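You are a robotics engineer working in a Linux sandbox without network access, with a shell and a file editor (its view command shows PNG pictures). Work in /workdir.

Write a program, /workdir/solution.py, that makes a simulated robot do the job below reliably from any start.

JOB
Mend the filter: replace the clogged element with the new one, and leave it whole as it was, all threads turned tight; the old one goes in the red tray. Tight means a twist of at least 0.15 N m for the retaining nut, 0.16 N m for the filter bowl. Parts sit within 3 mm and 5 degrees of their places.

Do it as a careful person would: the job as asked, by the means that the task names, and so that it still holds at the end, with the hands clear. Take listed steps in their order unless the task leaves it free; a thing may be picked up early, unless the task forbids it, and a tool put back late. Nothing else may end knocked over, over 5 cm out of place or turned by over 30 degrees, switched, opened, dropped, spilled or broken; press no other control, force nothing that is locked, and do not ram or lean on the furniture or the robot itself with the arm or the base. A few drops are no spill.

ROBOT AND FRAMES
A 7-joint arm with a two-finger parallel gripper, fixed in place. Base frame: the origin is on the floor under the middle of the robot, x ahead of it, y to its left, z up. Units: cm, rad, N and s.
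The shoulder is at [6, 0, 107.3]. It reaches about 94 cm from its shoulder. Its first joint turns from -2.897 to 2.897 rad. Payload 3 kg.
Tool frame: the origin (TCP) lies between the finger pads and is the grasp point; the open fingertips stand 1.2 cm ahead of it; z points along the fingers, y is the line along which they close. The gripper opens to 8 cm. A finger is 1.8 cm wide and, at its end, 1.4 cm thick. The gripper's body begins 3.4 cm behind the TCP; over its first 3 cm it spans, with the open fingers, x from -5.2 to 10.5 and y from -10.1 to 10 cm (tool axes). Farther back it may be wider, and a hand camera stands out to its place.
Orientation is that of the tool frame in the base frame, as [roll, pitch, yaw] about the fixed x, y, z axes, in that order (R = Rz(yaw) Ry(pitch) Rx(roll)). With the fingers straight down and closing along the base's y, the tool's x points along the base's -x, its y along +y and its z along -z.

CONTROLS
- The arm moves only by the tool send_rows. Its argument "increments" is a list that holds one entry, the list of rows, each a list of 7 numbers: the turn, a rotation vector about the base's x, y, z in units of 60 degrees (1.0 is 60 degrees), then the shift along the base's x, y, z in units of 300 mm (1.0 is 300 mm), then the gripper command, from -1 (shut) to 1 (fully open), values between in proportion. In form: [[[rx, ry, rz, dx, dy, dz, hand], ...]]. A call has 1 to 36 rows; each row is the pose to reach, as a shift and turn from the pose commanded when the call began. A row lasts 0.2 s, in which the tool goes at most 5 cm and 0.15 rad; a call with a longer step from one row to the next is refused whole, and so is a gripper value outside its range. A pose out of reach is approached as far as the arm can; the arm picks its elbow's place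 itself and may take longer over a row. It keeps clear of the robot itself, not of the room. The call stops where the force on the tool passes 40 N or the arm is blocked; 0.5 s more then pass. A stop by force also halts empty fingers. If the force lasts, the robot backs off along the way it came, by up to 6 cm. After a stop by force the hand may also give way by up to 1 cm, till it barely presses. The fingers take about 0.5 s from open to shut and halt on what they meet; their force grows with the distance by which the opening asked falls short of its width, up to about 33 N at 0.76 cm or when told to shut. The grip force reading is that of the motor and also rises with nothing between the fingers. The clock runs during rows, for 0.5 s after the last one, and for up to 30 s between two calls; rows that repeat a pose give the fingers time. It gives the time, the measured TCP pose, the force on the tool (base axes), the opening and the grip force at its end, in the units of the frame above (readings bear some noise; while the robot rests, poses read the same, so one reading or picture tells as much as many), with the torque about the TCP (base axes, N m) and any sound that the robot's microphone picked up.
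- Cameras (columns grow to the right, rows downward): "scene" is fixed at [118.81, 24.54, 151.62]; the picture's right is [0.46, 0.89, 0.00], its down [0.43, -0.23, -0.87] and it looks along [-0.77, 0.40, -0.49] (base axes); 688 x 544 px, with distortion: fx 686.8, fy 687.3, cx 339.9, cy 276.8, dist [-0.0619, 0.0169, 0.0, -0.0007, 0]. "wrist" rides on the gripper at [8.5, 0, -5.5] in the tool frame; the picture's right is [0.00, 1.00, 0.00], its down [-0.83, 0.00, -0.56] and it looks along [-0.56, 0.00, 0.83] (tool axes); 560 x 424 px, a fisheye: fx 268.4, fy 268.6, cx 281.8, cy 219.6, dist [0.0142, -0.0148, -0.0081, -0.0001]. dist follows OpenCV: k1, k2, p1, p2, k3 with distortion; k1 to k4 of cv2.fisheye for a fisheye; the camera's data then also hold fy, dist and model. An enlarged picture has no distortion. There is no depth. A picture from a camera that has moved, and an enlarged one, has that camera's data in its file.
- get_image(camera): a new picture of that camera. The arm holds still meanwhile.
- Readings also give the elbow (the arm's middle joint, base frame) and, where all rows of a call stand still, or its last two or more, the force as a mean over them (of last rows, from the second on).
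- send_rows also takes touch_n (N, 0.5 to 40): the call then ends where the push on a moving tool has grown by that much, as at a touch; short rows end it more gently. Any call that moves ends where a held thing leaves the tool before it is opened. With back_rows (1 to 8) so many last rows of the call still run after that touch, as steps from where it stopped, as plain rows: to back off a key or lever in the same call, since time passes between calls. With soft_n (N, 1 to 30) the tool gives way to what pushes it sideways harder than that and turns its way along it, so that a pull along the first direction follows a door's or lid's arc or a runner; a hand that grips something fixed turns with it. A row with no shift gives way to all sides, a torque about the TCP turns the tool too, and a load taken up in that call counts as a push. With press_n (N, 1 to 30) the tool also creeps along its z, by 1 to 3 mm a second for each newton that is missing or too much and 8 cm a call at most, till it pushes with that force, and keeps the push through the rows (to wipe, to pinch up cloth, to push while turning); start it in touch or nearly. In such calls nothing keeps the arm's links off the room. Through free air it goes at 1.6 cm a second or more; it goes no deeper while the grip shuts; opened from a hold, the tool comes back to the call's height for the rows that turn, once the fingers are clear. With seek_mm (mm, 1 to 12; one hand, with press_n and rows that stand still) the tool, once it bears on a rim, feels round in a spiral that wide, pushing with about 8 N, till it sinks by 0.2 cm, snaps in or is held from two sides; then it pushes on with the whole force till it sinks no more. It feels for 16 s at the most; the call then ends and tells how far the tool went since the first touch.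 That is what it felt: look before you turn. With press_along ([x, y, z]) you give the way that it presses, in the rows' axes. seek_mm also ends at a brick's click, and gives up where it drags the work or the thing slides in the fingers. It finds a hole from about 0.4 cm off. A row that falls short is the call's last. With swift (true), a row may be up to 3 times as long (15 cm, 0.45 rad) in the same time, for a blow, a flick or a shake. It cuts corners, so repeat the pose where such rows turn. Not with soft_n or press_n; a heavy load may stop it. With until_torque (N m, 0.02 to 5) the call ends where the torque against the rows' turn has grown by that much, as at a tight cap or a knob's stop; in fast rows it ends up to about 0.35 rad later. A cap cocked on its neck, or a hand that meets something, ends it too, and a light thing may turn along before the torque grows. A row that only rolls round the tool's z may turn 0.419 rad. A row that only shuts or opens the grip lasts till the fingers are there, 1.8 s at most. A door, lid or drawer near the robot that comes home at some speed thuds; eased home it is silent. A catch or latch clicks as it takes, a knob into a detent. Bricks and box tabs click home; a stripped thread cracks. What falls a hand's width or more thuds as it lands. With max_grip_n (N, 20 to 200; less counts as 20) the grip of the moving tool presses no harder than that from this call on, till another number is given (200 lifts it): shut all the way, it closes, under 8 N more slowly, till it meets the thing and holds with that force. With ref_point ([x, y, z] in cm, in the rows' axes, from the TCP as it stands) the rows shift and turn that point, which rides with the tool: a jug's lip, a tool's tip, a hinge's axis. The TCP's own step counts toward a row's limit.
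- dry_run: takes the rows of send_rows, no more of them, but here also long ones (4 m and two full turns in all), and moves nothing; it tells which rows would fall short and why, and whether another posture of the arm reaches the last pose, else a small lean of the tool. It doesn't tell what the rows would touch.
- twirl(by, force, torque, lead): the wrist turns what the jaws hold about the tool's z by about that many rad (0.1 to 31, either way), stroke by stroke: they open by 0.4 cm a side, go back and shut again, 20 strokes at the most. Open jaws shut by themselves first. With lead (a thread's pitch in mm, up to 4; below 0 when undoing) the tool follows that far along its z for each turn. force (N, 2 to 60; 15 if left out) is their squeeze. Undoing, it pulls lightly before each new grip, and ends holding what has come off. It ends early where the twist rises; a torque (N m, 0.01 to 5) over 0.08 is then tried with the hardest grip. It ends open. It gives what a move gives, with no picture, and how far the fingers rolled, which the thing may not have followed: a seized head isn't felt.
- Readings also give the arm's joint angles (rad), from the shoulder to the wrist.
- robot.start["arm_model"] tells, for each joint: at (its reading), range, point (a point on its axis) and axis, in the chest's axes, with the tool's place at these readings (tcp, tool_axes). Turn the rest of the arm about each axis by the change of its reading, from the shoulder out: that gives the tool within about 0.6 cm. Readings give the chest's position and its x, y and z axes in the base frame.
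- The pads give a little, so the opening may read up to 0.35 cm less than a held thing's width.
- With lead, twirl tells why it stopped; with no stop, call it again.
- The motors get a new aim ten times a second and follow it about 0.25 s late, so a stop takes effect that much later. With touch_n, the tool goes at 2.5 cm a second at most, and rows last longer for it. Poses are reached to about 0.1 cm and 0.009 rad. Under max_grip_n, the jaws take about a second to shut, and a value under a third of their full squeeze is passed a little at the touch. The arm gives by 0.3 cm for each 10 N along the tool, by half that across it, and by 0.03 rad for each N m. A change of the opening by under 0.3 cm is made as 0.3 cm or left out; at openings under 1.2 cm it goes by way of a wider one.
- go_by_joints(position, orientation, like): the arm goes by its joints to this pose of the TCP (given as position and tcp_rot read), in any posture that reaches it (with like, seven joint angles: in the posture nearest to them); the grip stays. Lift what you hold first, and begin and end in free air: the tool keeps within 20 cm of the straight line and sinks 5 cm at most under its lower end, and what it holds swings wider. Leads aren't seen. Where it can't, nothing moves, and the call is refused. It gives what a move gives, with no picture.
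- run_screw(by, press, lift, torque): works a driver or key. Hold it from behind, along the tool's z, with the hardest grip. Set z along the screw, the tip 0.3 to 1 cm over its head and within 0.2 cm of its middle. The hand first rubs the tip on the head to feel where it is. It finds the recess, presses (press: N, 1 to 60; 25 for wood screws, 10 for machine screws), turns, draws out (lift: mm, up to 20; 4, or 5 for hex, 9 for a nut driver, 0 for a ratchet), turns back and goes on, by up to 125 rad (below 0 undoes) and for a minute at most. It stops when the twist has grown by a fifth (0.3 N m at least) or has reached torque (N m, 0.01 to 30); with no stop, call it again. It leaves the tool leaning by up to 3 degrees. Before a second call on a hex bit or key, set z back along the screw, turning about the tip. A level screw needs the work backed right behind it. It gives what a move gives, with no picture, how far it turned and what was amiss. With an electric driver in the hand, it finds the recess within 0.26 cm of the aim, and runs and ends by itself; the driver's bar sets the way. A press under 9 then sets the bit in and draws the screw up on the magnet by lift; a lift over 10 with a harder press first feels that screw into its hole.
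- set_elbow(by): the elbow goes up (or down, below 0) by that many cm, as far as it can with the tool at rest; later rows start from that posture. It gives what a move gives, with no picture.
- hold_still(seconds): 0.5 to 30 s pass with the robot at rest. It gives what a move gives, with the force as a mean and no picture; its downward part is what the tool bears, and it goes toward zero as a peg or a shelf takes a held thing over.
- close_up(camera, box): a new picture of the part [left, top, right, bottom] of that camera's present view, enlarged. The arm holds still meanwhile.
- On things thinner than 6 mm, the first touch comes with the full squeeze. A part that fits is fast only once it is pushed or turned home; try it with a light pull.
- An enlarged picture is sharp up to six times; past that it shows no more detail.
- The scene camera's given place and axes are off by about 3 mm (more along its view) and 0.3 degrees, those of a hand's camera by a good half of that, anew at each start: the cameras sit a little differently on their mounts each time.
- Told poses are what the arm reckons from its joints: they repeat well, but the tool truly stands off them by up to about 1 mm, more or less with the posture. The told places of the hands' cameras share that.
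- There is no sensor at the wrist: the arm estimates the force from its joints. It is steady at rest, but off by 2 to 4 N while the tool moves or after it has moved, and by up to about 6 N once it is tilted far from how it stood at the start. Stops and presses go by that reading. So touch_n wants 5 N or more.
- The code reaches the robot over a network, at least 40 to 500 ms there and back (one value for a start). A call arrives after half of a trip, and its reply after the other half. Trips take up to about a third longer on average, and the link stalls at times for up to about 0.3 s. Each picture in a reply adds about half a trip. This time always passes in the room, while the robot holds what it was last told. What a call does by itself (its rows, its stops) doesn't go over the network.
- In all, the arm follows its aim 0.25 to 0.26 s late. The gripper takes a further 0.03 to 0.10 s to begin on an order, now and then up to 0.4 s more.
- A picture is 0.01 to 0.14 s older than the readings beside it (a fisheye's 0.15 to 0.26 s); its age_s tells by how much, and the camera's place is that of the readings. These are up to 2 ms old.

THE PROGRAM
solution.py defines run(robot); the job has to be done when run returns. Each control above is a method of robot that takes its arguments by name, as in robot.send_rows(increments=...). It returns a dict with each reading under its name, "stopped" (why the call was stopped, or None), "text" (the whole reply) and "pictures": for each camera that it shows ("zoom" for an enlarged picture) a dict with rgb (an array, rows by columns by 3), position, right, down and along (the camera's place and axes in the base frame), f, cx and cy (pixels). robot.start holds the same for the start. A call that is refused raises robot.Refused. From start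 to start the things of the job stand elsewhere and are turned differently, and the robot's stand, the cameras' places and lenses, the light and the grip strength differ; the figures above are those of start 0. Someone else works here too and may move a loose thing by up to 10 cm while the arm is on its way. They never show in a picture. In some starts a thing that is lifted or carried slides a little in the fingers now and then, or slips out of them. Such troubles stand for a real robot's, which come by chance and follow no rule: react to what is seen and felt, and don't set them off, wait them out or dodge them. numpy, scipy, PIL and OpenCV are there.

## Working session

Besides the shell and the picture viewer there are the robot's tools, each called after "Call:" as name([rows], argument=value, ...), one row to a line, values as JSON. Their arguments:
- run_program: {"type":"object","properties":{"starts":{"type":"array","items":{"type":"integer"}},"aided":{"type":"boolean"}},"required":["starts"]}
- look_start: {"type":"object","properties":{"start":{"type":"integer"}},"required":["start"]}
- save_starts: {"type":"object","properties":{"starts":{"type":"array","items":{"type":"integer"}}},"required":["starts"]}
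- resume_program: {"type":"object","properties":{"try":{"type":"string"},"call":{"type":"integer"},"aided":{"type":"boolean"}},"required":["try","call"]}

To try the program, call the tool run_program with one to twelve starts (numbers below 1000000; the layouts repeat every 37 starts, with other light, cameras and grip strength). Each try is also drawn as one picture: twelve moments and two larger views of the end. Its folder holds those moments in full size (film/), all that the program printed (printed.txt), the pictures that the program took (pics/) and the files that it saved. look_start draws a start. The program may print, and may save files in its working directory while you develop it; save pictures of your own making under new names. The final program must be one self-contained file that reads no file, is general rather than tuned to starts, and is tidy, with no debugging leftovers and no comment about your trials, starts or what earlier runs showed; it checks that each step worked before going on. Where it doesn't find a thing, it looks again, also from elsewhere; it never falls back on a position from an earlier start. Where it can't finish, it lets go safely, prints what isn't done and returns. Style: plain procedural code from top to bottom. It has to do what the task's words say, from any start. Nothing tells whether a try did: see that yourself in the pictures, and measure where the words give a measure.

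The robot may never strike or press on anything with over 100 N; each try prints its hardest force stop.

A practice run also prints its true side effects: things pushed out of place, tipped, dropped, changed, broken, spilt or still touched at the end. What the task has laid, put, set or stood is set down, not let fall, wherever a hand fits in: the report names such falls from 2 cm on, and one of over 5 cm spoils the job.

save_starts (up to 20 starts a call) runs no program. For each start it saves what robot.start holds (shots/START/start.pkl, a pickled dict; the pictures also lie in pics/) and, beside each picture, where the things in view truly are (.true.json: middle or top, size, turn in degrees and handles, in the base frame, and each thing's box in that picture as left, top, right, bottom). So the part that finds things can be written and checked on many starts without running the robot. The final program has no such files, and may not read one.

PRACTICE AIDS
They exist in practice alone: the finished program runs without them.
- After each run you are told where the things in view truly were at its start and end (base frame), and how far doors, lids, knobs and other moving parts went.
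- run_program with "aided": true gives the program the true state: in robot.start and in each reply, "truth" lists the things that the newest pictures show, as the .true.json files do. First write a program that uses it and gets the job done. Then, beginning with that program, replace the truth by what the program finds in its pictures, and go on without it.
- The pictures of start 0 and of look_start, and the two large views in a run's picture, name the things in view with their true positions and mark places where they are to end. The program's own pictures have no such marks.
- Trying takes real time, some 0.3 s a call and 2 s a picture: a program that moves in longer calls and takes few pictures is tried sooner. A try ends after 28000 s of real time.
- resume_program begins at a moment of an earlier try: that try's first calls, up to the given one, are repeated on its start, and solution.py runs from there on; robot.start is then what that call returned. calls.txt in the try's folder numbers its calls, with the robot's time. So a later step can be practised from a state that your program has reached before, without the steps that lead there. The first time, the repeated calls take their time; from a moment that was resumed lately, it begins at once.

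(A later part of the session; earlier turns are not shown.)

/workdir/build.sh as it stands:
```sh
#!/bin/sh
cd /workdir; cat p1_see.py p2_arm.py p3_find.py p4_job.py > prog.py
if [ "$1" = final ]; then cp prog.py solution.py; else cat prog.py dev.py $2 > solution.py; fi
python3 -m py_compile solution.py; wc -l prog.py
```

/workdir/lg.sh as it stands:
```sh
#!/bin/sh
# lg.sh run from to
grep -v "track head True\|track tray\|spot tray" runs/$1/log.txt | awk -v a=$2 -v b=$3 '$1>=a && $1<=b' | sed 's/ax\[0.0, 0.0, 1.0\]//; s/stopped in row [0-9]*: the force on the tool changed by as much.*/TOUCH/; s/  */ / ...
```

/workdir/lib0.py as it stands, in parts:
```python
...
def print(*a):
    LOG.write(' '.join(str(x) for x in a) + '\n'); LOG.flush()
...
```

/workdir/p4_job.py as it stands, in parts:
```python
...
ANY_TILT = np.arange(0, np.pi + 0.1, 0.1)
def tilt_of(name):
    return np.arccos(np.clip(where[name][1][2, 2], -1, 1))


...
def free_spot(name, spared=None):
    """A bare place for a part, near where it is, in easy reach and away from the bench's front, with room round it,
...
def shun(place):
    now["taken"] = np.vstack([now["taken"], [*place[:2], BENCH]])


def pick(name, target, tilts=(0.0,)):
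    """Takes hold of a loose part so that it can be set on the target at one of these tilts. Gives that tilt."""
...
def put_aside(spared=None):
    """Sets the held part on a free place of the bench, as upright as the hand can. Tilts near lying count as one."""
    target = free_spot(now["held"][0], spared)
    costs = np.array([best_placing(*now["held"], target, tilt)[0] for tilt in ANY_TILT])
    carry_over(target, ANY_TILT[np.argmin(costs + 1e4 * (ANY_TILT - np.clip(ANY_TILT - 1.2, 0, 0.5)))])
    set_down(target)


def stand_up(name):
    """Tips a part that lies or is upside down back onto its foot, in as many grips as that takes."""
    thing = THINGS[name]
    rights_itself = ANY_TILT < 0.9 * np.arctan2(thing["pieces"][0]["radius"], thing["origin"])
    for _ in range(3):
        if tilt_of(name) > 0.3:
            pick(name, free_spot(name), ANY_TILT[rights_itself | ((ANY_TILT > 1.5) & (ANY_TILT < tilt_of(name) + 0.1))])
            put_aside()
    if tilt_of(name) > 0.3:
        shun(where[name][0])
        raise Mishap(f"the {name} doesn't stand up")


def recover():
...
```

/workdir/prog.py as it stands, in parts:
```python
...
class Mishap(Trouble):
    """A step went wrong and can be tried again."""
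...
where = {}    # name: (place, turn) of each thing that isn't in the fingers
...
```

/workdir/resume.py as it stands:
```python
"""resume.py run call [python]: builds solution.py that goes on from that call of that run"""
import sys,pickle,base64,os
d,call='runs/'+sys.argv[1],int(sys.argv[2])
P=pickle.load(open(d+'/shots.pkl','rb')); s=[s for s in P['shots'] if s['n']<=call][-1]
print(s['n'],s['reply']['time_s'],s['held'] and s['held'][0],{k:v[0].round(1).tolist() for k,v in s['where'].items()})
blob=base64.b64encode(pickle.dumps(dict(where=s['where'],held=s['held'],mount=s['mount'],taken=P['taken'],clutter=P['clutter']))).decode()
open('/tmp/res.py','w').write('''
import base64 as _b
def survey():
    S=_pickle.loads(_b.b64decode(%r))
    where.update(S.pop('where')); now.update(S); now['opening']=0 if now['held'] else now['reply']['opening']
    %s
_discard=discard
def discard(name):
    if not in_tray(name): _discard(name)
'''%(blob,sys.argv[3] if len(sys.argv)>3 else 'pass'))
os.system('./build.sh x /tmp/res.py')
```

```bash
cd /workdir && python3 - <<'EOF'
def sub(f,a,b):
    s=open(f).read(); assert s.count(a)==1,(f,a,s.count(a)); open(f,'w').write(s.replace(a,b))
sub('p4_job.py','''    """Tips a part that lies or is upside down back onto its foot, in as many grips as that takes."""''','''    """Tips a part that lies or is upside down back onto its foot, at another place for each grip that this takes."""''')
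sub('p4_job.py','''    for _ in range(3):
        if tilt_of(name) > 0.3:
            pick(name, free_spot(name), ANY_TILT[rights_itself | ((ANY_TILT > 1.5) & (ANY_TILT < tilt_of(name) + 0.1))])
            put_aside()
    if tilt_of(name) > 0.3:
        shun(where[name][0])
        raise Mishap(f"the {name} doesn't stand up")
''','''    for _ in range(3):
        if tilt_of(name) > 0.3:
            pick(name, free_spot(name), ANY_TILT[rights_itself | ((ANY_TILT > 1.5) & (ANY_TILT < tilt_of(name) + 0.1))])
            put_aside()
        if tilt_of(name) <= 0.3:
            return
        shun(where[name][0])
    raise Mishap(f"the {name} doesn't stand up")
''')
EOF
awk '$2>618 && $2<626' runs/050_start88/calls.txt; echo; awk '$2>1195 && $2<1224' runs/050_start59/calls.txt; sed -n 1,3p runs/050_start88/printed.txt
```

```text
152 619.1 s send_rows
153 620.6 s send_rows
154 622.1 s send_rows
155 623.5 s send_rows

382 1195.9 s send_rows
383 1198.7 s send_rows
384 1200.2 s send_rows
385 1201.6 s send_rows
386 1203.7 s send_rows
387 1208.6 s send_rows
388 1209.0 s get_image
389 1212.5 s send_rows
390 1212.9 s get_image
391 1216.3 s send_rows
392 1216.7 s get_image
393 1220.2 s send_rows
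394 1220.6 s get_image
Trying again, as the bowl slipped out of the fingers.
Trying again, as the nut slipped out of the fingers.
Trying again, as the old element slipped out of the fingers.
```

```bash
cd /workdir && python3 resume.py 050_start88 154 "now.update(part='old element', attempt=1, held=None, opening=now['reply']['opening']); where['old element']=(np.array([18.7,70,88]),LEVEL); persist(lambda n: (find(n, where[n][0]), _discard(n)), 'old element'); raise Trouble('test over')"
```

```text
1200 prog.py
142 597.5 None {'old element': [29.8, 68.0, 79.7], 'head': [29.8, 68.0, 74.0], 'board': [21.0, 87.2, 74.0], 'tray': [14.8, 70.0, 74.0], 'new element': [36.5, 57.9, 76.6], 'bowl': [45.1, 75.4, 76.8], 'nut': [21.4, 63.0, 75.5]}
```

Call:
resume_program(try="050_start88", call=154, aided=true)

```text
start 88: the program ran to its end; ended at 768 s after 59 calls; force stops 0; side effects: element old was dropped, not set down; picture: runs/051_start88/film.png
truly, at the start (base frame, cm): new element middle [36.5, 57.9, 76.6], turned -138.0 degrees; retaining nut middle [29.7, 68.0, 83.3], turned 0.0 degrees; filter bowl middle [29.7, 68.0, 82.7], turned 0.0 degrees; clogged element middle [29.7, 68.0, 79.8], turned 0.0 degrees; red tray top [14.7, 70.0, 74.4], turned 180.0 degrees; lens clip middle [-0.5, 57.0, 74.9], turned 0.0 degrees; long scan lens middle [-1.5, 64.5, 75.3], turned 0.0 degrees; waste tray middle [14.7, 70.0, 75.7], turned 0.0 degrees; lens clip middle [-6.5, 57.0, 74.9], turned 0.0 degrees; clamp ring middle [4.0, 72.0, 74.4], turned 180.0 degrees; polygon mirror middle [-4.5, 72.0, 74.6], turned 0.0 degrees; rotor nut middle [4.0, 80.0, 74.8], turned 0.0 degrees
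truly, at the end (base frame, cm): new element middle [36.5, 57.9, 76.6], turned -138.0 degrees; retaining nut middle [21.4, 63.1, 75.4], turned -146.0 degrees; filter bowl middle [45.0, 75.5, 76.9], turned -31.0 degrees; clogged element middle [14.8, 69.9, 76.3], turned -30.0 degrees; red tray top [14.7, 70.0, 74.4], turned 180.0 degrees; waste tray middle [14.7, 70.0, 75.7], turned 0.0 degrees; lens clip middle [-0.5, 57.0, 74.9], turned 0.0 degrees; long scan lens middle [-1.5, 64.5, 75.3], turned 0.0 degrees; clamp ring middle [4.0, 72.0, 74.4], turned 180.0 degrees; lens clip middle [-6.5, 57.0, 74.9], turned 0.0 degrees; rotor nut middle [4.0, 80.0, 74.8], turned 0.0 degrees; polygon mirror middle [-4.5, 72.0, 74.6], turned 0.0 degrees; beam sensor middle [-4.5, 80.0, 75.5], turned 0.0 degrees; leaflet middle [20.2, 96.6, 87.3], turned 4.0 degrees
truly, parts that move: air supply lever turns from 0 (shut) to 90 (open) degrees: 0 at the start, 0 to 0 on the way, 0 at the end
Stopped, as test over. Not done: take the bowl off; take the nut off; put the old element in the tray; put the new element on; screw the nut tight; screw the bowl tight; check that the old element is still in the tray.
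```

```bash
cd /workdir && python3 resume.py 050_start59 394 "now.update(part='nut', attempt=0); find('nut', where['nut'][0]); persist(put_on, 'nut'); raise Trouble('test over')"
```

```text
1200 prog.py
394 1220.2 None {'head': [14.7, 78.0, 74.0], 'board': [11.3, 94.0, 74.0], 'tray': [-0.3, 80.0, 74.0], 'bowl': [32.2, 80.2, 76.9], 'old element': [-0.2, 79.0, 77.0], 'new element': [14.7, 78.0, 79.7], 'nut': [26.7, 68.0, 75.5]}
```

Call:
resume_program(try="050_start59", call=394, aided=true)

```text
start 59: the program ran to its end; ended at 1584 s after 155 calls; force stops 0; side effects: element old was dropped, not set down; picture: runs/052_start59/film.png
truly, at the start (base frame, cm): new element middle [9.5, 67.7, 76.6], turned 36.0 degrees; retaining nut middle [14.7, 78.0, 83.3], turned 0.0 degrees; filter bowl middle [14.7, 78.0, 82.7], turned 0.0 degrees; clogged element middle [14.7, 78.0, 79.8], turned 0.0 degrees; red tray top [-0.3, 80.0, 74.4], turned 180.0 degrees
truly, at the end (base frame, cm): new element middle [14.7, 78.0, 79.8], turned -82.0 degrees; retaining nut middle [14.7, 78.0, 83.9], turned 46.0 degrees; filter bowl middle [32.3, 80.2, 76.9], turned -24.0 degrees; clogged element middle [-0.3, 79.1, 77.0], turned -31.0 degrees; red tray top [-0.4, 80.1, 74.4], turned 180.0 degrees; waste tray middle [-0.4, 80.1, 75.7], turned 0.0 degrees; lens clip middle [-15.5, 67.0, 74.9], turned 0.0 degrees; long scan lens middle [-16.5, 74.5, 75.3], turned 0.0 degrees; clamp ring middle [-11.0, 82.0, 74.4], turned 180.0 degrees
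truly, parts that move: air supply lever turns from 0 (shut) to 90 (open) degrees: 0 at the start, 0 to 0 on the way, 0 at the end
Trying again, as the fingers missed the nut.
Stopped, as test over. Not done: take the bowl off; take the nut off; put the old element in the tray; put the new element on; screw the nut tight; screw the bowl tight; check that the old element is still in the tray.
```

```bash
cd /workdir; ./lg.sh 052_start59 1200 1600 175 | grep -v "track head\|height " | head -70
```

```text
1220.6 > find nut [26.72,67.96,75.51]
1233.6 spot nut (0.99 [26.75,67.58,75.47] ax[-0.26,0.95,-0.15]) true [26.9,67.6,75.4] tilt 99 yaw -165.0
1233.6 > put_on nut
1233.6 > stand_up nut
1233.6 free spot nut [25.66,67.96,74.0]
1233.6 grip [26.86,67.2,75.78] ax[-0.07,0.25,-0.97] roll -0.63 tilt 1.60
1253.5 track nut True 1.00 ([26.79,67.57,75.47] ax[-0.26,0.96,-0.15]) true [26.9,67.6,75.4] tilt 99 yaw -165.0
1259.1 track nut True 0.94 ([26.78,67.55,75.47] ax[-0.22,0.96,-0.15]) true [26.9,67.6,75.4] tilt 99 yaw -165.0
1263.5 track nut True 0.52 ([26.79,67.55,75.47] ax[-0.26,0.96,-0.15]) true [26.9,67.6,75.4] tilt 99 yaw -165.0
1268.1 reached nut [26.94,67.19,75.82]
1271.7 hold None 3.08 40.60
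1271.7 > put_aside
1271.7 free spot nut [25.66,67.96,74.0]
1275.4 held nut ([-0.28,0.0,0.45] ax[-0.92,-0.0,0.4]) score -0.44 ([25.65,67.95,78.55] ax[0.0,0.99,-0.13]) true [25.7,68.0,78.5] tilt 99 yaw 179.0
1280.8 * send_rows (25.56 67.59 75.83) op 3.08 F (-2.40 -0.20 0.60) T 0.11 q3 0.3 q7 -0.0 el 121 TOUCH
1280.8 lower gap -0.02
1283.8 > find nut [25.66,67.96,74.0]
1301.7 spot nut (1.00 [25.5,68.02,75.5] ax[0.02,0.99,-0.16]) true [25.6,68.0,75.4] tilt 100 yaw 179.0
1301.7 free spot nut [0.66,67.96,74.0]
1301.7 grip [25.93,68.63,75.86] ax[-0.2,-0.28,-0.94] roll 0.32 tilt 0.90
1323.7 track nut True 1.00 ([25.48,68.01,75.5] ax[0.01,0.99,-0.16]) true [25.6,68.0,75.4] tilt 100 yaw 179.0
1329.2 track nut True 0.99 ([25.5,68.0,75.5] ax[0.02,0.99,-0.16]) true [25.6,68.0,75.4] tilt 100 yaw 179.0
1333.6 track nut True 1.00 ([25.47,67.99,75.5] ax[0.02,0.99,-0.16]) true [25.6,68.0,75.4] tilt 100 yaw 179.0
1338.2 reached nut [25.83,68.57,75.81]
1341.8 hold None 3.23 40.80
1341.8 > put_aside
1341.8 free spot nut [0.66,67.96,74.0]
1349.8 held nut ([0.76,-0.0,0.85] ax[-0.98,0.0,-0.19]) score 0.43 ([0.61,67.97,84.56] ax[-0.0,0.78,0.62]) true [0.5,68.1,85.0] tilt 67 yaw -146.0
1361.0 * send_rows (0.54 68.23 76.44) op 3.23 F (-1.00 -1.10 2.80) T 0.11 q3 -0.0 q7 0.7 el 123 TOUCH
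1361.0 lower gap -0.45
1364.0 > find nut [0.66,67.96,74.0]
1381.6 spot nut (0.88 [0.0,69.08,75.52] ax[-0.85,0.5,-0.15]) true [0.1,69.1,75.4] tilt 99 yaw -120.0
1381.6 free spot nut [-3.34,67.96,74.0]
1381.6 grip [-0.69,68.81,75.91] ax[0.39,0.15,-0.91] roll 1.44 tilt 0.50
1407.5 track nut True 1.00 ([-0.04,69.11,75.52] ax[-0.85,0.5,-0.15]) true [0.1,69.1,75.4] tilt 99 yaw -120.0
1412.9 track nut True 0.76 ([-0.03,69.11,75.52] ax[-0.83,0.53,-0.15]) true [0.1,69.1,75.4] tilt 99 yaw -120.0
1417.3 track nut True 0.86 ([-0.09,69.06,75.52] ax[-0.85,0.51,-0.15]) true [0.1,69.1,75.4] tilt 99 yaw -120.0
1422.0 reached nut [-0.8,68.85,75.9]
1425.7 ! take_hold Mishap('the fingers missed the nut')
1425.7 ! stand_up Mishap('the fingers missed the nut')
1425.7 ! put_on Mishap('the fingers missed the nut')
1425.7 > recover
1428.7 > find nut [-0.09,69.06,75.52]
1444.4 spot nut (1.00 [3.18,71.67,75.45] ax[0.82,-0.55,-0.15]) true [3.3,71.7,75.4] tilt 99 yaw 49.0
1444.4 > put_on nut
1444.4 > stand_up nut
1444.4 free spot nut [-3.34,67.96,74.0]
1444.4 grip [3.65,71.09,75.81] ax[-0.22,0.27,-0.94] roll -0.75 tilt 0.50
1464.1 track nut True 0.98 ([3.21,71.69,75.45] ax[0.82,-0.56,-0.15]) true [3.3,71.7,75.4] tilt 99 yaw 49.0
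1469.5 track nut True 0.92 ([3.22,71.69,75.45] ax[0.82,-0.56,-0.15]) true [3.3,71.7,75.4] tilt 99 yaw 49.0
1474.0 track nut True 0.90 ([3.23,71.65,75.45] ax[0.81,-0.56,-0.15]) true [3.3,71.7,75.4] tilt 99 yaw 49.0
1478.7 reached nut [3.69,71.05,75.79]
1482.2 hold None 2.53 40.00
1482.2 > put_aside
1482.2 free spot nut [-3.34,67.96,74.0]
1490.0 held nut ([-1.85,0.03,1.11] ax[0.98,0.0,-0.19]) score 0.77 ([-3.71,67.87,83.93] ax[0.47,0.13,0.87]) true [-3.7,68.0,84.5] tilt 33 yaw 129.0
1501.0 lower gap -0.53
1504.0 > find nut [-3.34,67.96,74.0]
1521.9 spot nut (1.00 [-3.25,68.25,74.98] ) true [-3.2,68.3,74.9] tilt 0 yaw 136.0
1521.9 grip [-3.25,68.25,76.22] ax[0.0,0.26,-0.97] roll -2.99 tilt 0.00
1537.9 track nut True 1.00 ([-3.25,68.3,74.98] ) true [-3.2,68.3,74.9] tilt 0 yaw 136.0
1544.0 track nut True 0.99 ([-3.24,68.35,74.98] ) true [-3.2,68.3,74.9] tilt 0 yaw 136.0
1548.4 track nut True 0.94 ([-3.23,68.4,74.98] ) true [-3.2,68.3,74.9] tilt 0 yaw 136.0
1552.3 reached nut [-3.26,68.35,76.18]
1555.9 hold None 2.45 40.20
1563.0 held nut ([-0.29,0.02,1.09] ax[0.26,0.0,-0.97]) score 1.00 ([14.62,77.94,85.7] ax[-0.0,-0.01,1.0]) true [14.5,78.0,85.6] tilt 0 yaw 46.0
1566.4 held nut ([-0.36,-0.0,1.15] ax[0.26,0.0,-0.97]) score 1.00 ([14.66,78.04,85.08] ax[-0.0,-0.01,1.0]) true [14.6,78.1,85.0] tilt 0 yaw 46.0
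1572.5 * send_rows (14.82 77.99 85.17) op 2.44 F (-2.20 -0.80 2.20) T 0.25 q3 0.0 q7 -1.5 el 116 TOUCH
1572.5 lower gap -0.02
1575.4 > withdraw
```

```bash
cd /workdir && ./build.sh final && cp solution.py bak/prog_053_final.py && awk 'length>120' solution.py | wc -l; grep -n -i "truth\|open(\|pickle\|debug\|start [0-9]\|trial\|TODO\|_log" solution.py; python3 -m pyflakes solution.py 2>&1 | head; python3 - <<'EOF'
import ast,re
src=open('/workdir/solution.py').read(); t=ast.parse(src)
names=[n.name for n in t.body if isinstance(n,(ast.FunctionDef,ast.ClassDef))]+[x.id for n in t.body if isinstance(n,ast.Assign) for tg in n.targets for x in ast.walk(tg) if isinstance(x,ast.Name)]
print([n for n in names if len(re.findall(r'\b'+n+r'\b',src))<2])
EOF
diff bak/prog_046_final.py solution.py; python3 -c "print([n%37 for n in range(4001,4001+12*114,114)], list(range(4001,4001+12*114,114)))"
```

```text
1200 prog.py
0
python3.13: No module named pyflakes
['run']
88a89,90
> TRAY_WALLS = [block(*spans, (0, 3.5)) for wall in ((-5.5, -4.4), (4.4, 5.5))     # with the shade that they cast
>               for spans in itertools.permutations((wall, (-5.5, 5.5)))]
548c550,551
<     others = [(THINGS[other]["pieces"], *where[other]) for other in where if other not in (name, "tray", "board")]
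---
>     others = [(TRAY_WALLS if other == "tray" else THINGS[other]["pieces"], *where[other])
>               for other in where if other not in (name, "board")]
682c685,686
<     return best_of(fits)
---
>     best = best_of(fits)
>     return best if best[0] > score + 0.2 else (best[0], place, turn)    # it leans only if that fits much better
716,725d719
< def find_tray_again():
<     """Finds the tray anew from above, unless one picture shows it where it was. Gives True if it had to."""
<     place = where["tray"][0]
<     score, seen, _ = spot_tray("tray", [look()], place, 12)
<     if score > SURE and np.linalg.norm(seen - place) < 0.7:
<         return False
<     find("tray", place)
<     return True
< 
< 
781c775
<     can be taken by its ends too."""
---
>     can be taken by its ends too, if need be so high up that the fingers stay over the tray's rim."""
785c779,780
<         yield from ((10, place - 0.7 * UP, unit(end[:, 2] * [1, 1, 0]), -UP, turn) for end in ends)
---
>         for end, rise in itertools.product(ends, (-0.7, 1.3, 1.45)):
>             yield 12 + 3 * rise, place + rise * UP, unit(end[:, 2] * [1, 1, 0]), -UP, turn
995c990
<     """Sets the held part on a free place of the bench, upright if the hand can, or else as near to that as it can."""
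---
>     """Sets the held part on a free place of the bench, as upright as the hand can. Tilts near lying count as one."""
997,998c992,993
<     tilts = [tilt for tilt in ANY_TILT if best_placing(*now["held"], target, tilt)[0] < np.inf]
<     carry_over(target, min(tilts, default=0.0))
---
>     costs = np.array([best_placing(*now["held"], target, tilt)[0] for tilt in ANY_TILT])
>     carry_over(target, ANY_TILT[np.argmin(costs + 1e4 * (ANY_TILT - np.clip(ANY_TILT - 1.2, 0, 0.5)))])
1003c998
<     """Tips a part that lies or is upside down back onto its foot, in as many grips as that takes."""
---
>     """Tips a part that lies or is upside down back onto its foot, at another place for each grip that this takes."""
1010c1005,1006
<     if tilt_of(name) > 0.3:
---
>         if tilt_of(name) <= 0.3:
>             return
1012c1008
<         raise Mishap(f"the {name} doesn't stand up")
---
>     raise Mishap(f"the {name} doesn't stand up")
1076,1078c1072,1075
<     """Sets a part down in the tray and checks that it is in there. If it has fallen in and the hand can't take it
<     again, it stays as it lies."""
<     if now["attempt"] > 1 and in_tray(name):
---
>     """Sets a part down in the tray and checks that it is in there. If it has fallen in, the step is done anew."""
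>     find("tray", where["tray"][0])
>     if now["attempt"] > 3 and in_tray(name):
>         print(f"The {name} fell into the tray, and the hand can't take it again to set it down.")
1080a1078
>     move(now["aim"][0] + 4.2 * UP, step=1.5)
1082c1080,1082
<     if find_tray_again():
---
>     score, *pose = spot_tray("tray", [look()], where["tray"][0], 12)
>     if score > 0.65 and np.linalg.norm(pose[0] - where["tray"][0]) > 0.7:
>         where["tray"] = tuple(pose)
1085c1085
<     find_tray_again()
---
>     find("tray", where["tray"][0])
[5, 8, 11, 14, 17, 20, 23, 26, 29, 32, 35, 1] [4001, 4115, 4229, 4343, 4457, 4571, 4685, 4799, 4913, 5027, 5141, 5255]
```

Call:
run_program(starts=[4440,4481,4520,4561,4600,4641,4680,4723,4761,4801,4841,4881], aided=false)

```text
start 4440: the program ran to its end; ended at 1017 s after 360 calls; force stops 0; side effects: none; picture: runs/053_start4440/film.png
truly, at the start (base frame, cm): new element middle [38.8, 79.9, 76.6], turned 54.0 degrees; retaining nut middle [34.7, 68.0, 83.3], turned 0.0 degrees; filter bowl middle [34.7, 68.0, 82.7], turned 0.0 degrees; clogged element middle [34.7, 68.0, 79.8], turned 0.0 degrees; red tray top [19.7, 70.0, 74.4], turned 180.0 degrees
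truly, at the end (base frame, cm): new element middle [34.8, 68.0, 79.8], turned -36.0 degrees; retaining nut middle [34.7, 68.0, 83.3], turned 50.0 degrees; filter bowl middle [34.7, 68.0, 82.7], turned 124.0 degrees; clogged element middle [19.9, 70.0, 77.0], turned 0.0 degrees; red tray top [19.7, 70.0, 74.4], turned 180.0 degrees; waste tray middle [19.7, 70.0, 75.7], turned 0.0 degrees; lens clip middle [4.5, 57.0, 74.9], turned 0.0 degrees; long scan lens middle [3.5, 64.5, 75.3], turned 0.0 degrees; clamp ring middle [9.0, 72.0, 74.4], turned 180.0 degrees; lens clip middle [-1.5, 57.0, 74.9], turned 0.0 degrees; rotor nut middle [9.0, 80.0, 74.8], turned 0.0 degrees; polygon mirror middle [0.5, 72.0, 74.6], turned 0.0 degrees; beam sensor middle [0.5, 80.0, 75.5], turned 0.0 degrees
truly, parts that move: air supply lever turns from 0 (shut) to 90 (open) degrees: 0 at the start, 0 to 0 on the way, 0 at the end
Trying again, as the bowl slipped out of the fingers.
The filter is mended: new element in, nut and bowl tight, old element in the tray.

start 4481: the program ran to its end; ended at 1009 s after 350 calls; force stops 0; side effects: none; picture: runs/053_start4481/film.png
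truly, at the start (base frame, cm): new element middle [51.7, 61.7, 76.6], turned 127.0 degrees; retaining nut middle [34.7, 68.0, 83.3], turned 0.0 degrees; filter bowl middle [34.7, 68.0, 82.7], turned 0.0 degrees; clogged element middle [34.7, 68.0, 79.8], turned 0.0 degrees; red tray top [19.7, 70.0, 74.4], turned 180.0 degrees
truly, at the end (base frame, cm): new element middle [34.7, 68.0, 79.8], turned 127.0 degrees; retaining nut middle [34.7, 68.0, 83.3], turned -141.0 degrees; filter bowl middle [34.7, 68.0, 82.7], turned 17.0 degrees; clogged element middle [19.7, 70.1, 77.0], turned 150.0 degrees; red tray top [19.7, 70.0, 74.4], turned 180.0 degrees; waste tray middle [19.7, 70.0, 75.7], turned 0.0 degrees; lens clip middle [4.5, 57.0, 74.9], turned 0.0 degrees; long scan lens middle [3.5, 64.5, 75.3], turned 0.0 degrees; clamp ring middle [9.0, 72.0, 74.4], turned 180.0 degrees; lens clip middle [-1.5, 57.0, 74.9], turned 0.0 degrees; rotor nut middle [9.0, 80.0, 74.8], turned 0.0 degrees; polygon mirror middle [0.5, 72.0, 74.6], turned 0.0 degrees; beam sensor middle [0.5, 80.0, 75.5], turned 0.0 degrees; leaflet middle [38.8, 87.8, 87.3], turned 2.0 degrees
truly, parts that move: air supply lever turns from 0 (shut) to 90 (open) degrees: 0 at the start, 0 to 0 on the way, 0 at the end
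The filter is mended: new element in, nut and bowl tight, old element in the tray.

start 4520: the program ran to its end; ended at 1159 s after 344 calls; force stops 0; side effects: none; picture: runs/053_start4520/film.png
truly, at the start (base frame, cm): new element middle [39.8, 68.8, 76.6], turned 131.0 degrees; retaining nut middle [19.7, 78.0, 83.3], turned 0.0 degrees; filter bowl middle [19.7, 78.0, 82.7], turned 0.0 degrees; clogged element middle [19.7, 78.0, 79.8], turned 0.0 degrees; red tray top [4.7, 80.0, 74.4], turned 180.0 degrees
truly, at the end (base frame, cm): new element middle [19.8, 78.0, 79.8], turned 146.0 degrees; retaining nut middle [19.7, 78.0, 83.3], turned 144.0 degrees; filter bowl middle [19.7, 78.0, 82.7], turned 140.0 degrees; clogged element middle [4.7, 79.2, 77.0], turned 150.0 degrees; red tray top [4.7, 80.0, 74.4], turned 180.0 degrees; lens clip middle [-10.5, 67.0, 74.9], turned 0.0 degrees; waste tray middle [4.7, 80.0, 75.7], turned 0.0 degrees; long scan lens middle [-11.5, 74.5, 75.3], turned 0.0 degrees; lens clip middle [-16.5, 67.0, 74.9], turned 0.0 degrees; clamp ring middle [-6.0, 82.0, 74.4], turned 180.0 degrees; polygon mirror middle [-14.5, 82.0, 74.6], turned 0.0 degrees; rotor nut middle [-6.0, 90.0, 74.8], turned 0.0 degrees; beam sensor middle [-14.5, 90.0, 75.5], turned 0.0 degrees
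truly, parts that move: air supply lever turns from 0 (shut) to 90 (open) degrees: 0 at the start, 0 to 0 on the way, 0 at the end
The filter is mended: new element in, nut and bowl tight, old element in the tray.

start 4561: the program ran to its end; ended at 1004 s after 350 calls; force stops 0; side effects: none; picture: runs/053_start4561/film.png
truly, at the start (base frame, cm): new element middle [35.7, 58.5, 76.6], turned 5.0 degrees; retaining nut middle [29.7, 68.0, 83.3], turned 0.0 degrees; filter bowl middle [29.7, 68.0, 82.7], turned 0.0 degrees; clogged element middle [29.7, 68.0, 79.8], turned 0.0 degrees; red tray top [14.7, 70.0, 74.4], turned 180.0 degrees
truly, at the end (base frame, cm): new element middle [29.7, 68.0, 79.8], turned -1.0 degrees; retaining nut middle [29.7, 68.0, 83.3], turned -22.0 degrees; filter bowl middle [29.7, 68.0, 82.7], turned 16.0 degrees; clogged element middle [14.7, 69.9, 77.0], turned 15.0 degrees; red tray top [14.7, 70.0, 74.4], turned 180.0 degrees; waste tray middle [14.7, 70.0, 75.7], turned 0.0 degrees; lens clip middle [-0.5, 57.0, 74.9], turned 0.0 degrees; long scan lens middle [-1.5, 64.5, 75.3], turned 0.0 degrees; clamp ring middle [4.0, 72.0, 74.4], turned 180.0 degrees; lens clip middle [-6.5, 57.0, 74.9], turned 0.0 degrees; rotor nut middle [4.0, 80.0, 74.8], turned 0.0 degrees; polygon mirror middle [-4.5, 72.0, 74.6], turned 0.0 degrees; beam sensor middle [-4.5, 80.0, 75.5], turned 0.0 degrees; leaflet middle [23.0, 94.5, 87.3], turned -3.0 degrees
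truly, parts that move: air supply lever turns from 0 (shut) to 90 (open) degrees: 0 at the start, 0 to 0 on the way, 0 at the end
The filter is mended: new element in, nut and bowl tight, old element in the tray.

start 4600: the program ran to its end; ended at 1285 s after 427 calls; force stops 0; side effects: none; picture: runs/053_start4600/film.png
truly, at the start (base frame, cm): new element middle [25.0, 62.8, 76.6], turned -146.0 degrees; retaining nut middle [24.7, 73.0, 83.3], turned 0.0 degrees; filter bowl middle [24.7, 73.0, 82.7], turned 0.0 degrees; clogged element middle [24.7, 73.0, 79.8], turned 0.0 degrees; red tray top [9.7, 75.0, 74.4], turned 180.0 degrees; lens clip middle [-5.5, 62.0, 74.9], turned 0.0 degrees
truly, at the end (base frame, cm): new element middle [24.7, 73.0, 79.8], turned -162.0 degrees; retaining nut middle [24.7, 73.0, 83.3], turned -74.0 degrees; filter bowl middle [24.7, 73.0, 82.7], turned -170.0 degrees; clogged element middle [9.8, 75.0, 77.0], turned 0.0 degrees; red tray top [9.7, 75.0, 74.4], turned 180.0 degrees; waste tray middle [9.7, 75.0, 75.7], turned 0.0 degrees; lens clip middle [-5.5, 62.0, 74.9], turned 0.0 degrees; long scan lens middle [-6.5, 69.5, 75.3], turned 0.0 degrees; clamp ring middle [-1.0, 77.0, 74.4], turned 180.0 degrees; lens clip middle [-11.5, 62.0, 74.9], turned 0.0 degrees; polygon mirror middle [-9.5, 77.0, 74.6], turned 0.0 degrees; rotor nut middle [-1.0, 85.0, 74.8], turned 0.0 degrees; beam sensor middle [-9.5, 85.0, 75.5], turned 0.0 degrees
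truly, parts that move: air supply lever turns from 0 (shut) to 90 (open) degrees: 0 at the start, 0 to 0 on the way, 0 at the end
Trying again, as the nut slipped out of the fingers.
Trying again, as the nut isn't where it was.
The filter is mended: new element in, nut and bowl tight, old element in the tray.

start 4641: the program ran to its end; ended at 1055 s after 344 calls; force stops 0; side effects: none; picture: runs/053_start4641/film.png
truly, at the start (base frame, cm): new element middle [75.4, 19.3, 76.6], turned -41.0 degrees; retaining nut middle [68.0, 30.3, 83.3], turned -90.0 degrees; filter bowl middle [68.0, 30.3, 82.7], turned -90.0 degrees; clogged element middle [68.0, 30.3, 79.8], turned -90.0 degrees; red tray top [70.0, 45.3, 74.4], turned 90.0 degrees
truly, at the end (base frame, cm): new element middle [68.0, 30.3, 79.8], turned -102.0 degrees; retaining nut middle [68.0, 30.3, 83.3], turned -86.0 degrees; filter bowl middle [68.0, 30.3, 82.7], turned -50.0 degrees; clogged element middle [69.9, 45.2, 77.0], turned -90.0 degrees; red tray top [70.0, 45.3, 74.4], turned 90.0 degrees; waste tray middle [70.0, 45.3, 75.7], turned -90.0 degrees; lens clip middle [57.0, 60.5, 74.9], turned -90.0 degrees; clamp ring middle [72.0, 56.0, 74.4], turned 90.0 degrees; long scan lens middle [64.5, 61.5, 75.3], turned -90.0 degrees; lens clip middle [57.0, 66.5, 74.9], turned -90.0 degrees; rotor nut middle [80.0, 56.0, 74.8], turned -90.0 degrees; polygon mirror middle [72.0, 64.5, 74.6], turned -90.0 degrees
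truly, parts that move: air supply lever turns from 0 (shut) to 90 (open) degrees: 0 at the start, 0 to 0 on the way, 0 at the end
The filter is mended: new element in, nut and bowl tight, old element in the tray.

start 4680: the program ran to its end; ended at 1013 s after 341 calls; force stops 0; side effects: none; picture: runs/053_start4680/film.png
truly, at the start (base frame, cm): new element middle [37.1, 76.3, 76.6], turned 108.0 degrees; retaining nut middle [24.7, 73.0, 83.3], turned 0.0 degrees; filter bowl middle [24.7, 73.0, 82.7], turned 0.0 degrees; clogged element middle [24.7, 73.0, 79.8], turned 0.0 degrees; red tray top [9.7, 75.0, 74.4], turned -180.0 degrees; lens clip middle [-11.5, 62.0, 74.9], turned 0.0 degrees; lens clip middle [-5.5, 62.0, 74.9], turned 0.0 degrees
truly, at the end (base frame, cm): new element middle [24.7, 73.0, 79.8], turned 123.0 degrees; retaining nut middle [24.7, 73.0, 83.3], turned -111.0 degrees; filter bowl middle [24.7, 73.0, 82.7], turned 10.0 degrees; clogged element middle [9.6, 75.0, 77.0], turned -1.0 degrees; red tray top [9.7, 75.0, 74.4], turned 180.0 degrees; waste tray middle [9.7, 75.0, 75.7], turned 0.0 degrees; lens clip middle [-5.5, 62.0, 74.9], turned 0.0 degrees; long scan lens middle [-6.5, 69.5, 75.3], turned 0.0 degrees; clamp ring middle [-1.0, 77.0, 74.4], turned -180.0 degrees; lens clip middle [-11.5, 62.0, 74.9], turned 0.0 degrees; polygon mirror middle [-9.5, 77.0, 74.6], turned 0.0 degrees; rotor nut middle [-1.0, 85.0, 74.8], turned 0.0 degrees; beam sensor middle [-9.5, 85.0, 75.5], turned 0.0 degrees
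truly, parts that move: air supply lever turns from 0 (shut) to 90 (open) degrees: 0 at the start, 0 to 0 on the way, 0 at the end
The filter is mended: new element in, nut and bowl tight, old element in the tray.

start 4723: the program ran to its end; ended at 1099 s after 393 calls; force stops 0; side effects: none; picture: runs/053_start4723/film.png
truly, at the start (base frame, cm): new element middle [76.3, 14.8, 76.6], turned 126.0 degrees; retaining nut middle [63.0, 25.3, 83.3], turned -90.0 degrees; filter bowl middle [63.0, 25.3, 82.7], turned -90.0 degrees; clogged element middle [63.0, 25.3, 79.8], turned -90.0 degrees; red tray top [65.0, 40.3, 74.4], turned 90.0 degrees
truly, at the end (base frame, cm): new element middle [63.0, 25.4, 79.8], turned 66.0 degrees; retaining nut middle [63.0, 25.3, 83.3], turned 180.0 degrees; filter bowl middle [63.0, 25.3, 82.7], turned 141.0 degrees; clogged element middle [65.0, 40.2, 77.0], turned -79.0 degrees; red tray top [65.0, 40.3, 74.4], turned 90.0 degrees; waste tray middle [65.0, 40.3, 75.7], turned -90.0 degrees; clamp ring middle [67.0, 51.0, 74.4], turned 90.0 degrees; lens clip middle [52.0, 55.5, 74.9], turned -90.0 degrees; long scan lens middle [59.5, 56.5, 75.3], turned -90.0 degrees; rotor nut middle [75.0, 51.0, 74.8], turned -90.0 degrees; lens clip middle [52.0, 61.5, 74.9], turned -90.0 degrees; polygon mirror middle [67.0, 59.5, 74.6], turned -90.0 degrees; beam sensor middle [75.0, 59.5, 75.5], turned -90.0 degrees
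truly, parts that move: air supply lever turns from 0 (shut) to 90 (open) degrees: 0 at the start, 0 to 0 on the way, 0 at the end
Trying again, as the old element slipped out of the fingers.
Trying again, as the bowl isn't where it was.
The filter is mended: new element in, nut and bowl tight, old element in the tray.

start 4761: the program ran to its end; ended at 1131 s after 363 calls; force stops 0; side effects: none; picture: runs/053_start4761/film.png
truly, at the start (base frame, cm): new element middle [42.8, 75.5, 76.6], turned 70.0 degrees; retaining nut middle [24.7, 73.0, 83.3], turned 0.0 degrees; filter bowl middle [24.7, 73.0, 82.7], turned 0.0 degrees; clogged element middle [24.7, 73.0, 79.8], turned 0.0 degrees; red tray top [9.7, 75.0, 74.4], turned 180.0 degrees
truly, at the end (base frame, cm): new element middle [24.8, 73.0, 79.8], turned 10.0 degrees; retaining nut middle [24.7, 73.0, 83.3], turned 111.0 degrees; filter bowl middle [24.7, 73.0, 82.7], turned -149.0 degrees; clogged element middle [9.7, 75.0, 77.0], turned 15.0 degrees; red tray top [9.7, 75.0, 74.4], turned 180.0 degrees; waste tray middle [9.7, 75.0, 75.7], turned 0.0 degrees; lens clip middle [-5.5, 62.0, 74.9], turned 0.0 degrees; long scan lens middle [-6.5, 69.5, 75.3], turned 0.0 degrees; clamp ring middle [-1.0, 77.0, 74.4], turned 180.0 degrees; lens clip middle [-11.5, 62.0, 74.9], turned 0.0 degrees; polygon mirror middle [-9.5, 77.0, 74.6], turned 0.0 degrees; rotor nut middle [-1.0, 85.0, 74.8], turned 0.0 degrees; beam sensor middle [-9.5, 85.0, 75.5], turned 0.0 degrees
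truly, parts that move: air supply lever turns from 0 (shut) to 90 (open) degrees: 0 at the start, 0 to 0 on the way, 0 at the end
Trying again, as the nut isn't where it was.
The filter is mended: new element in, nut and bowl tight, old element in the tray.

start 4801: the program ran to its end; ended at 1097 s after 348 calls; force stops 0; side effects: none; picture: runs/053_start4801/film.png
truly, at the start (base frame, cm): new element middle [17.3, 80.5, 76.6], turned 83.0 degrees; retaining nut middle [19.7, 68.0, 83.3], turned 0.0 degrees; filter bowl middle [19.7, 68.0, 82.7], turned 0.0 degrees; clogged element middle [19.7, 68.0, 79.8], turned 0.0 degrees; red tray top [36.1, 70.0, 74.4], turned -120.0 degrees
truly, at the end (base frame, cm): new element middle [19.8, 68.0, 79.8], turned 8.0 degrees; retaining nut middle [19.7, 68.0, 83.3], turned -74.0 degrees; filter bowl middle [19.7, 68.0, 82.7], turned 45.0 degrees; clogged element middle [36.2, 70.0, 77.0], turned -30.0 degrees; red tray top [36.1, 70.0, 74.4], turned -120.0 degrees; waste tray middle [36.1, 70.0, 75.7], turned 60.0 degrees; hose plug middle [53.3, 61.4, 74.7], turned -88.0 degrees; air supply lever middle [51.2, 79.0, 81.7], turned to 0.0 degrees (shut 0.0, open 90.0); hose plug middle [55.7, 57.5, 74.7], turned -88.0 degrees; hose plug middle [53.3, 69.2, 74.7], turned -88.0 degrees; hose plug middle [55.7, 65.3, 74.7], turned -88.0 degrees; hose plug middle [55.7, 73.1, 74.7], turned -88.0 degrees
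truly, parts that move: air supply lever turns from 0 (shut) to 90 (open) degrees: 0 at the start, 0 to 0 on the way, 0 at the end
Trying again, as the bowl slipped out of the fingers.
The filter is mended: new element in, nut and bowl tight, old element in the tray.

start 4841: the program ran to its end; ended at 1068 s after 359 calls; force stops 0; side effects: none; picture: runs/053_start4841/film.png
truly, at the start (base frame, cm): new element middle [74.3, 27.2, 76.6], turned 157.0 degrees; retaining nut middle [63.0, 35.3, 83.3], turned -90.0 degrees; filter bowl middle [63.0, 35.3, 82.7], turned -90.0 degrees; clogged element middle [63.0, 35.3, 79.8], turned -90.0 degrees; red tray top [65.0, 50.3, 74.4], turned 90.0 degrees; hose plug middle [52.5, -0.7, 74.7], turned -178.0 degrees; hose plug middle [56.4, 1.7, 74.7], turned -178.0 degrees; hose plug middle [60.3, -0.7, 74.7], turned -178.0 degrees; hose plug middle [64.2, 1.7, 74.7], turned -178.0 degrees; air supply lever middle [74.0, 3.8, 81.7], turned to 0.0 degrees (shut 0.0, open 90.0); hose plug middle [68.1, -0.7, 74.7], turned -178.0 degrees
truly, at the end (base frame, cm): new element middle [63.0, 35.3, 79.8], turned 97.0 degrees; retaining nut middle [63.0, 35.3, 83.3], turned 179.0 degrees; filter bowl middle [63.0, 35.3, 82.7], turned 69.0 degrees; clogged element middle [65.0, 50.3, 77.0], turned -90.0 degrees; red tray top [65.0, 50.3, 74.4], turned 90.0 degrees; waste tray middle [65.0, 50.3, 75.7], turned -90.0 degrees; lens clip middle [52.0, 65.5, 74.9], turned -90.0 degrees; clamp ring middle [67.0, 61.0, 74.4], turned 90.0 degrees; long scan lens middle [59.5, 66.5, 75.3], turned -90.0 degrees; rotor nut middle [75.0, 61.0, 74.8], turned -90.0 degrees; lens clip middle [52.0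, 71.5, 74.9], turned -90.0 degrees; polygon mirror middle [67.0, 69.5, 74.6], turned -90.0 degrees; leaflet middle [92.7, 38.2, 87.3], turned -80.0 degrees
truly, parts that move: air supply lever turns from 0 (shut) to 90 (open) degrees: 0 at the start, 0 to 0 on the way, 0 at the end
The filter is mended: new element in, nut and bowl tight, old element in the tray.

start 4881: the program ran to its end; ended at 1106 s after 347 calls; force stops 0; side effects: none; picture: runs/053_start4881/film.png
truly, at the start (base frame, cm): new element middle [37.8, 68.8, 76.6], turned -35.0 degrees; retaining nut middle [14.7, 68.0, 83.3], turned 0.0 degrees; filter bowl middle [14.7, 68.0, 82.7], turned 0.0 degrees; clogged element middle [14.7, 68.0, 79.8], turned 0.0 degrees; red tray top [-0.3, 70.0, 74.4], turned 180.0 degrees
truly, at the end (base frame, cm): new element middle [14.7, 68.0, 79.8], turned -96.0 degrees; retaining nut middle [14.7, 68.0, 83.3], turned 57.0 degrees; filter bowl middle [14.7, 68.0, 82.7], turned 29.0 degrees; clogged element middle [-0.3, 70.0, 77.0], turned 0.0 degrees; red tray top [-0.3, 70.0, 74.4], turned 180.0 degrees; waste tray middle [-0.3, 70.0, 75.7], turned 0.0 degrees; lens clip middle [-15.5, 57.0, 74.9], turned 0.0 degrees; clamp ring middle [-11.0, 72.0, 74.4], turned 180.0 degrees; long scan lens middle [-16.5, 64.5, 75.3], turned 0.0 degrees; rotor nut middle [-11.0, 80.0, 74.8], turned 0.0 degrees; lens clip middle [-21.5, 57.0, 74.9], turned 0.0 degrees; polygon mirror middle [-19.5, 72.0, 74.6], turned 0.0 degrees; beam sensor middle [-19.5, 80.0, 75.5], turned 0.0 degrees
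truly, parts that move: air supply lever turns from 0 (shut) to 90 (open) degrees: 0 at the start, 0 to 0 on the way, 0 at the end
The filter is mended: new element in, nut and bowl tight, old element in the tray.
```

View /workdir/runs/053_start4600/film.png

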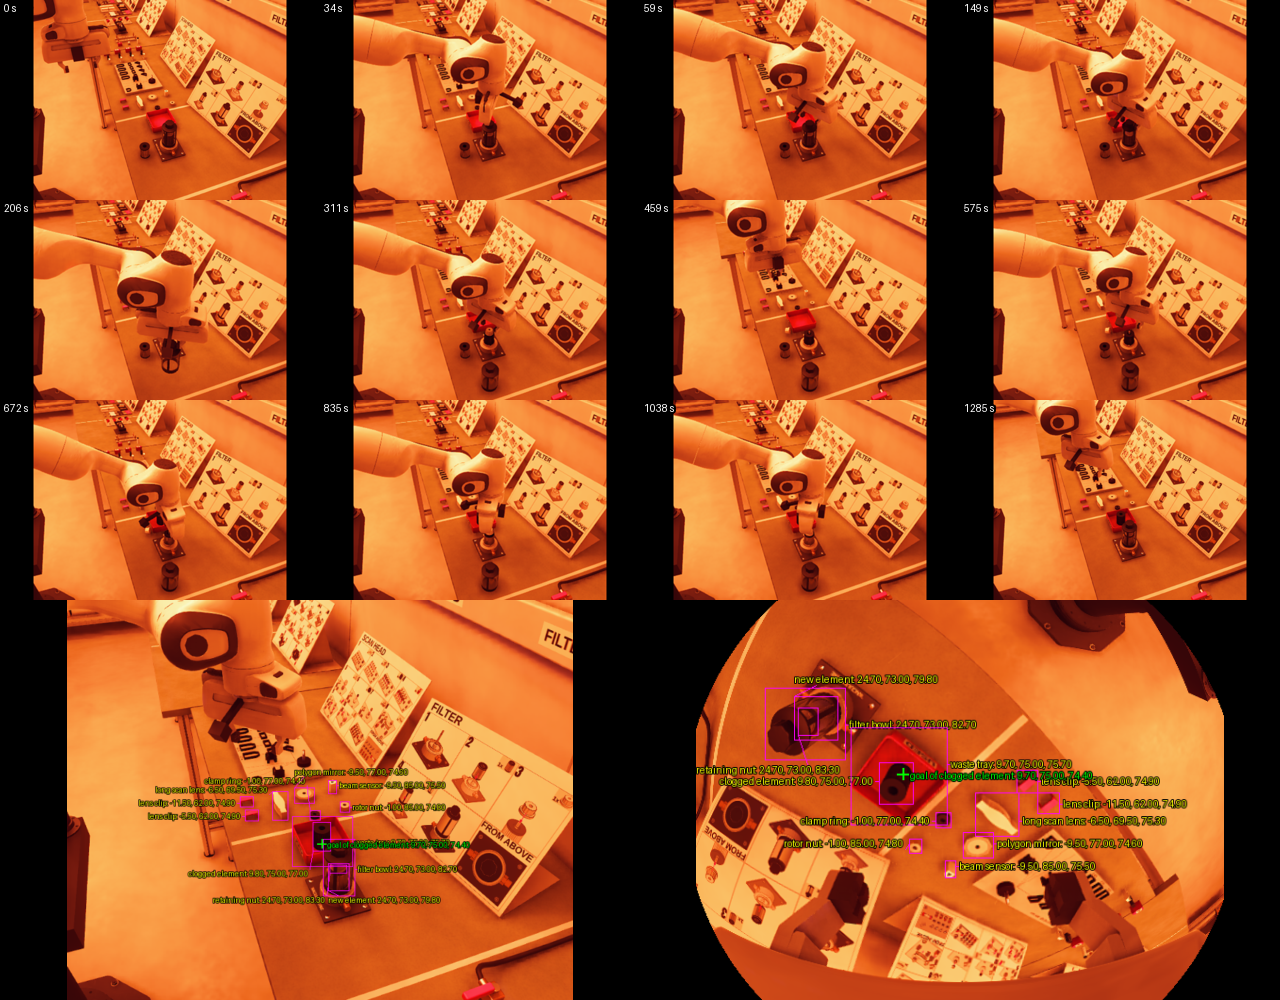

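View /workdir/runs/053_start4723/film.png

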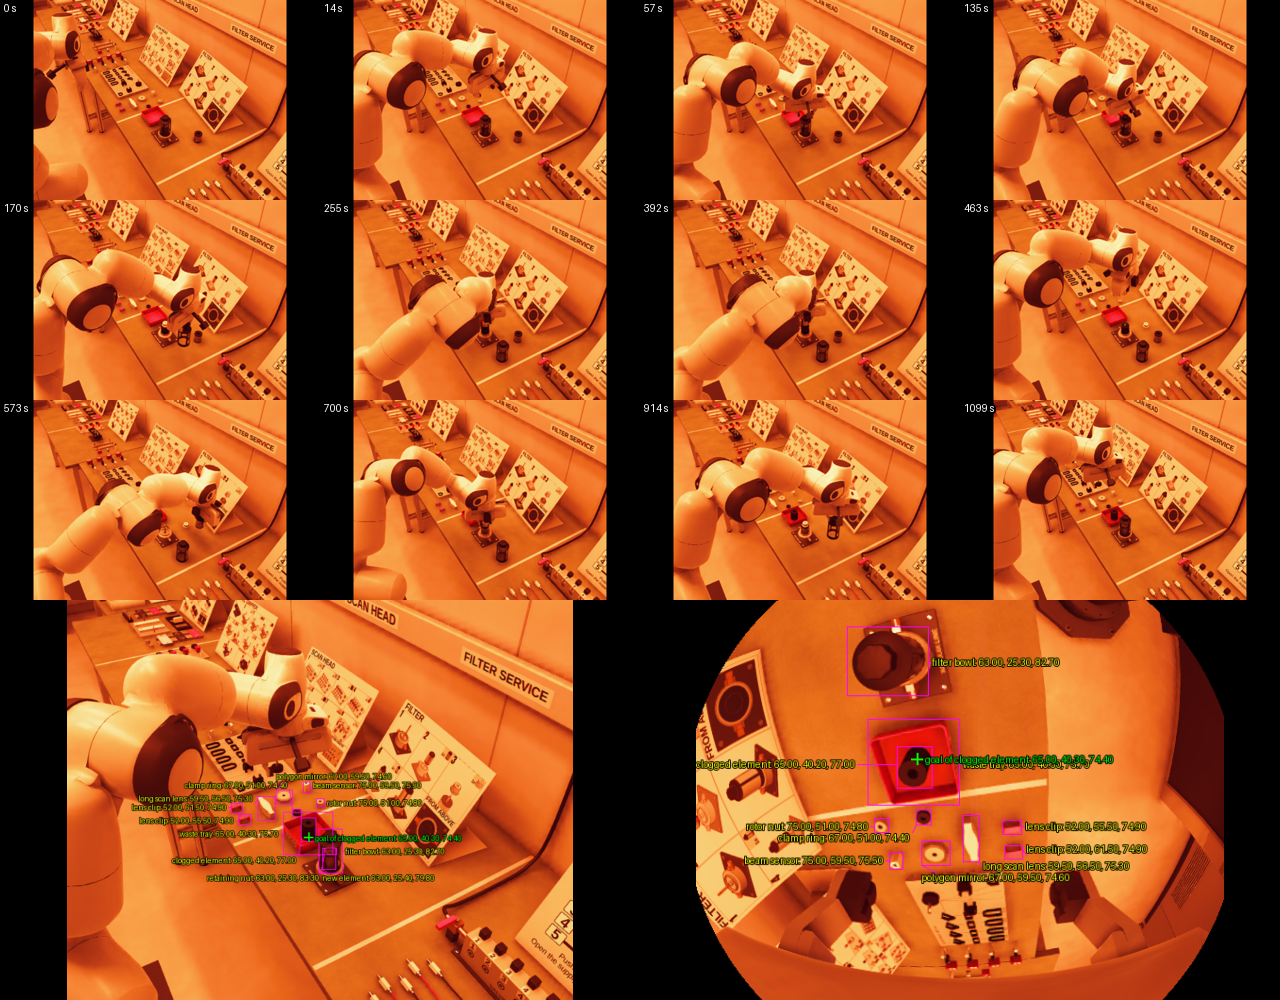

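```bash
cd /workdir && cmp solution.py runs/053_start4881/solution.py && cmp solution.py bak/prog_053_final.py && echo same && for d in runs/053_*; do echo "$d twirls: $(grep -c twirl $d/calls.txt) | $(grep -c . $d/printed.txt) lines"; done; grep -n "#" solution.py | grep -v -- "-----" | cut -c1-140
```

```text
same
runs/053_start4440 twirls: 14 | 2 lines
runs/053_start4481 twirls: 14 | 1 lines
runs/053_start4520 twirls: 14 | 1 lines
runs/053_start4561 twirls: 14 | 1 lines
runs/053_start4600 twirls: 14 | 3 lines
runs/053_start4641 twirls: 14 | 1 lines
runs/053_start4680 twirls: 14 | 1 lines
runs/053_start4723 twirls: 14 | 3 lines
runs/053_start4761 twirls: 14 | 2 lines
runs/053_start4801 twirls: 14 | 2 lines
runs/053_start4841 twirls: 14 | 1 lines
runs/053_start4881 twirls: 14 | 1 lines
10:OVERHEAD = 97.0     # the hand is over everything on the bench from this height on
89:TRAY_WALLS = [block(*spans, (0, 3.5)) for wall in ((-5.5, -4.4), (4.4, 5.5))     # with the shade that they cast
92:FLOORS = {"head": (0.6, 3.2), "tray": (0.4,)}     # how high a part rests on the first pieces of these things
95:# Of a part: grip is how far over its middle the fingers take it standing; widths gives the places along its axis
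96:# where they can take it lying, the best first, and how wide it is there; rests are the (tilt, height of its middle)
97:# in which it can lie on the bench; seat is the height of its middle over the bench when fitted; thread is how much
98:# higher it sits before it is screwed down; sure is how much of its outline must show before it counts as found.
309:# now holds the robot, its last reply, the pose (aim) and opening last asked for, the held part as (name, place and turn
310:# in the tool's frame), the error of the hand camera's mount, the tool poses that have failed (barred), the places of
311:# the bench that aren't bare (taken), the tops of bulky things there (clutter), the part that was last reached for, and
312:# which attempt at a step this is.
314:where = {}    # name: (place, turn) of each thing that isn't in the fingers
536:SURE, CERTAIN = 0.5, 0.75     # how much of a thing's outline the pictures must bear out
537:VANTAGES = [(16, 3), (-14, 3), (0, -10), (0, 12), (36, -5), (-36, -5)]     # from the filter: along the bench, back
686:    return best if best[0] > score + 0.2 else (best[0], place, turn)    # it leans only if that fits much better
813:    if abs(y) > 0.7:    # held by its ends, it can only be laid down
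```

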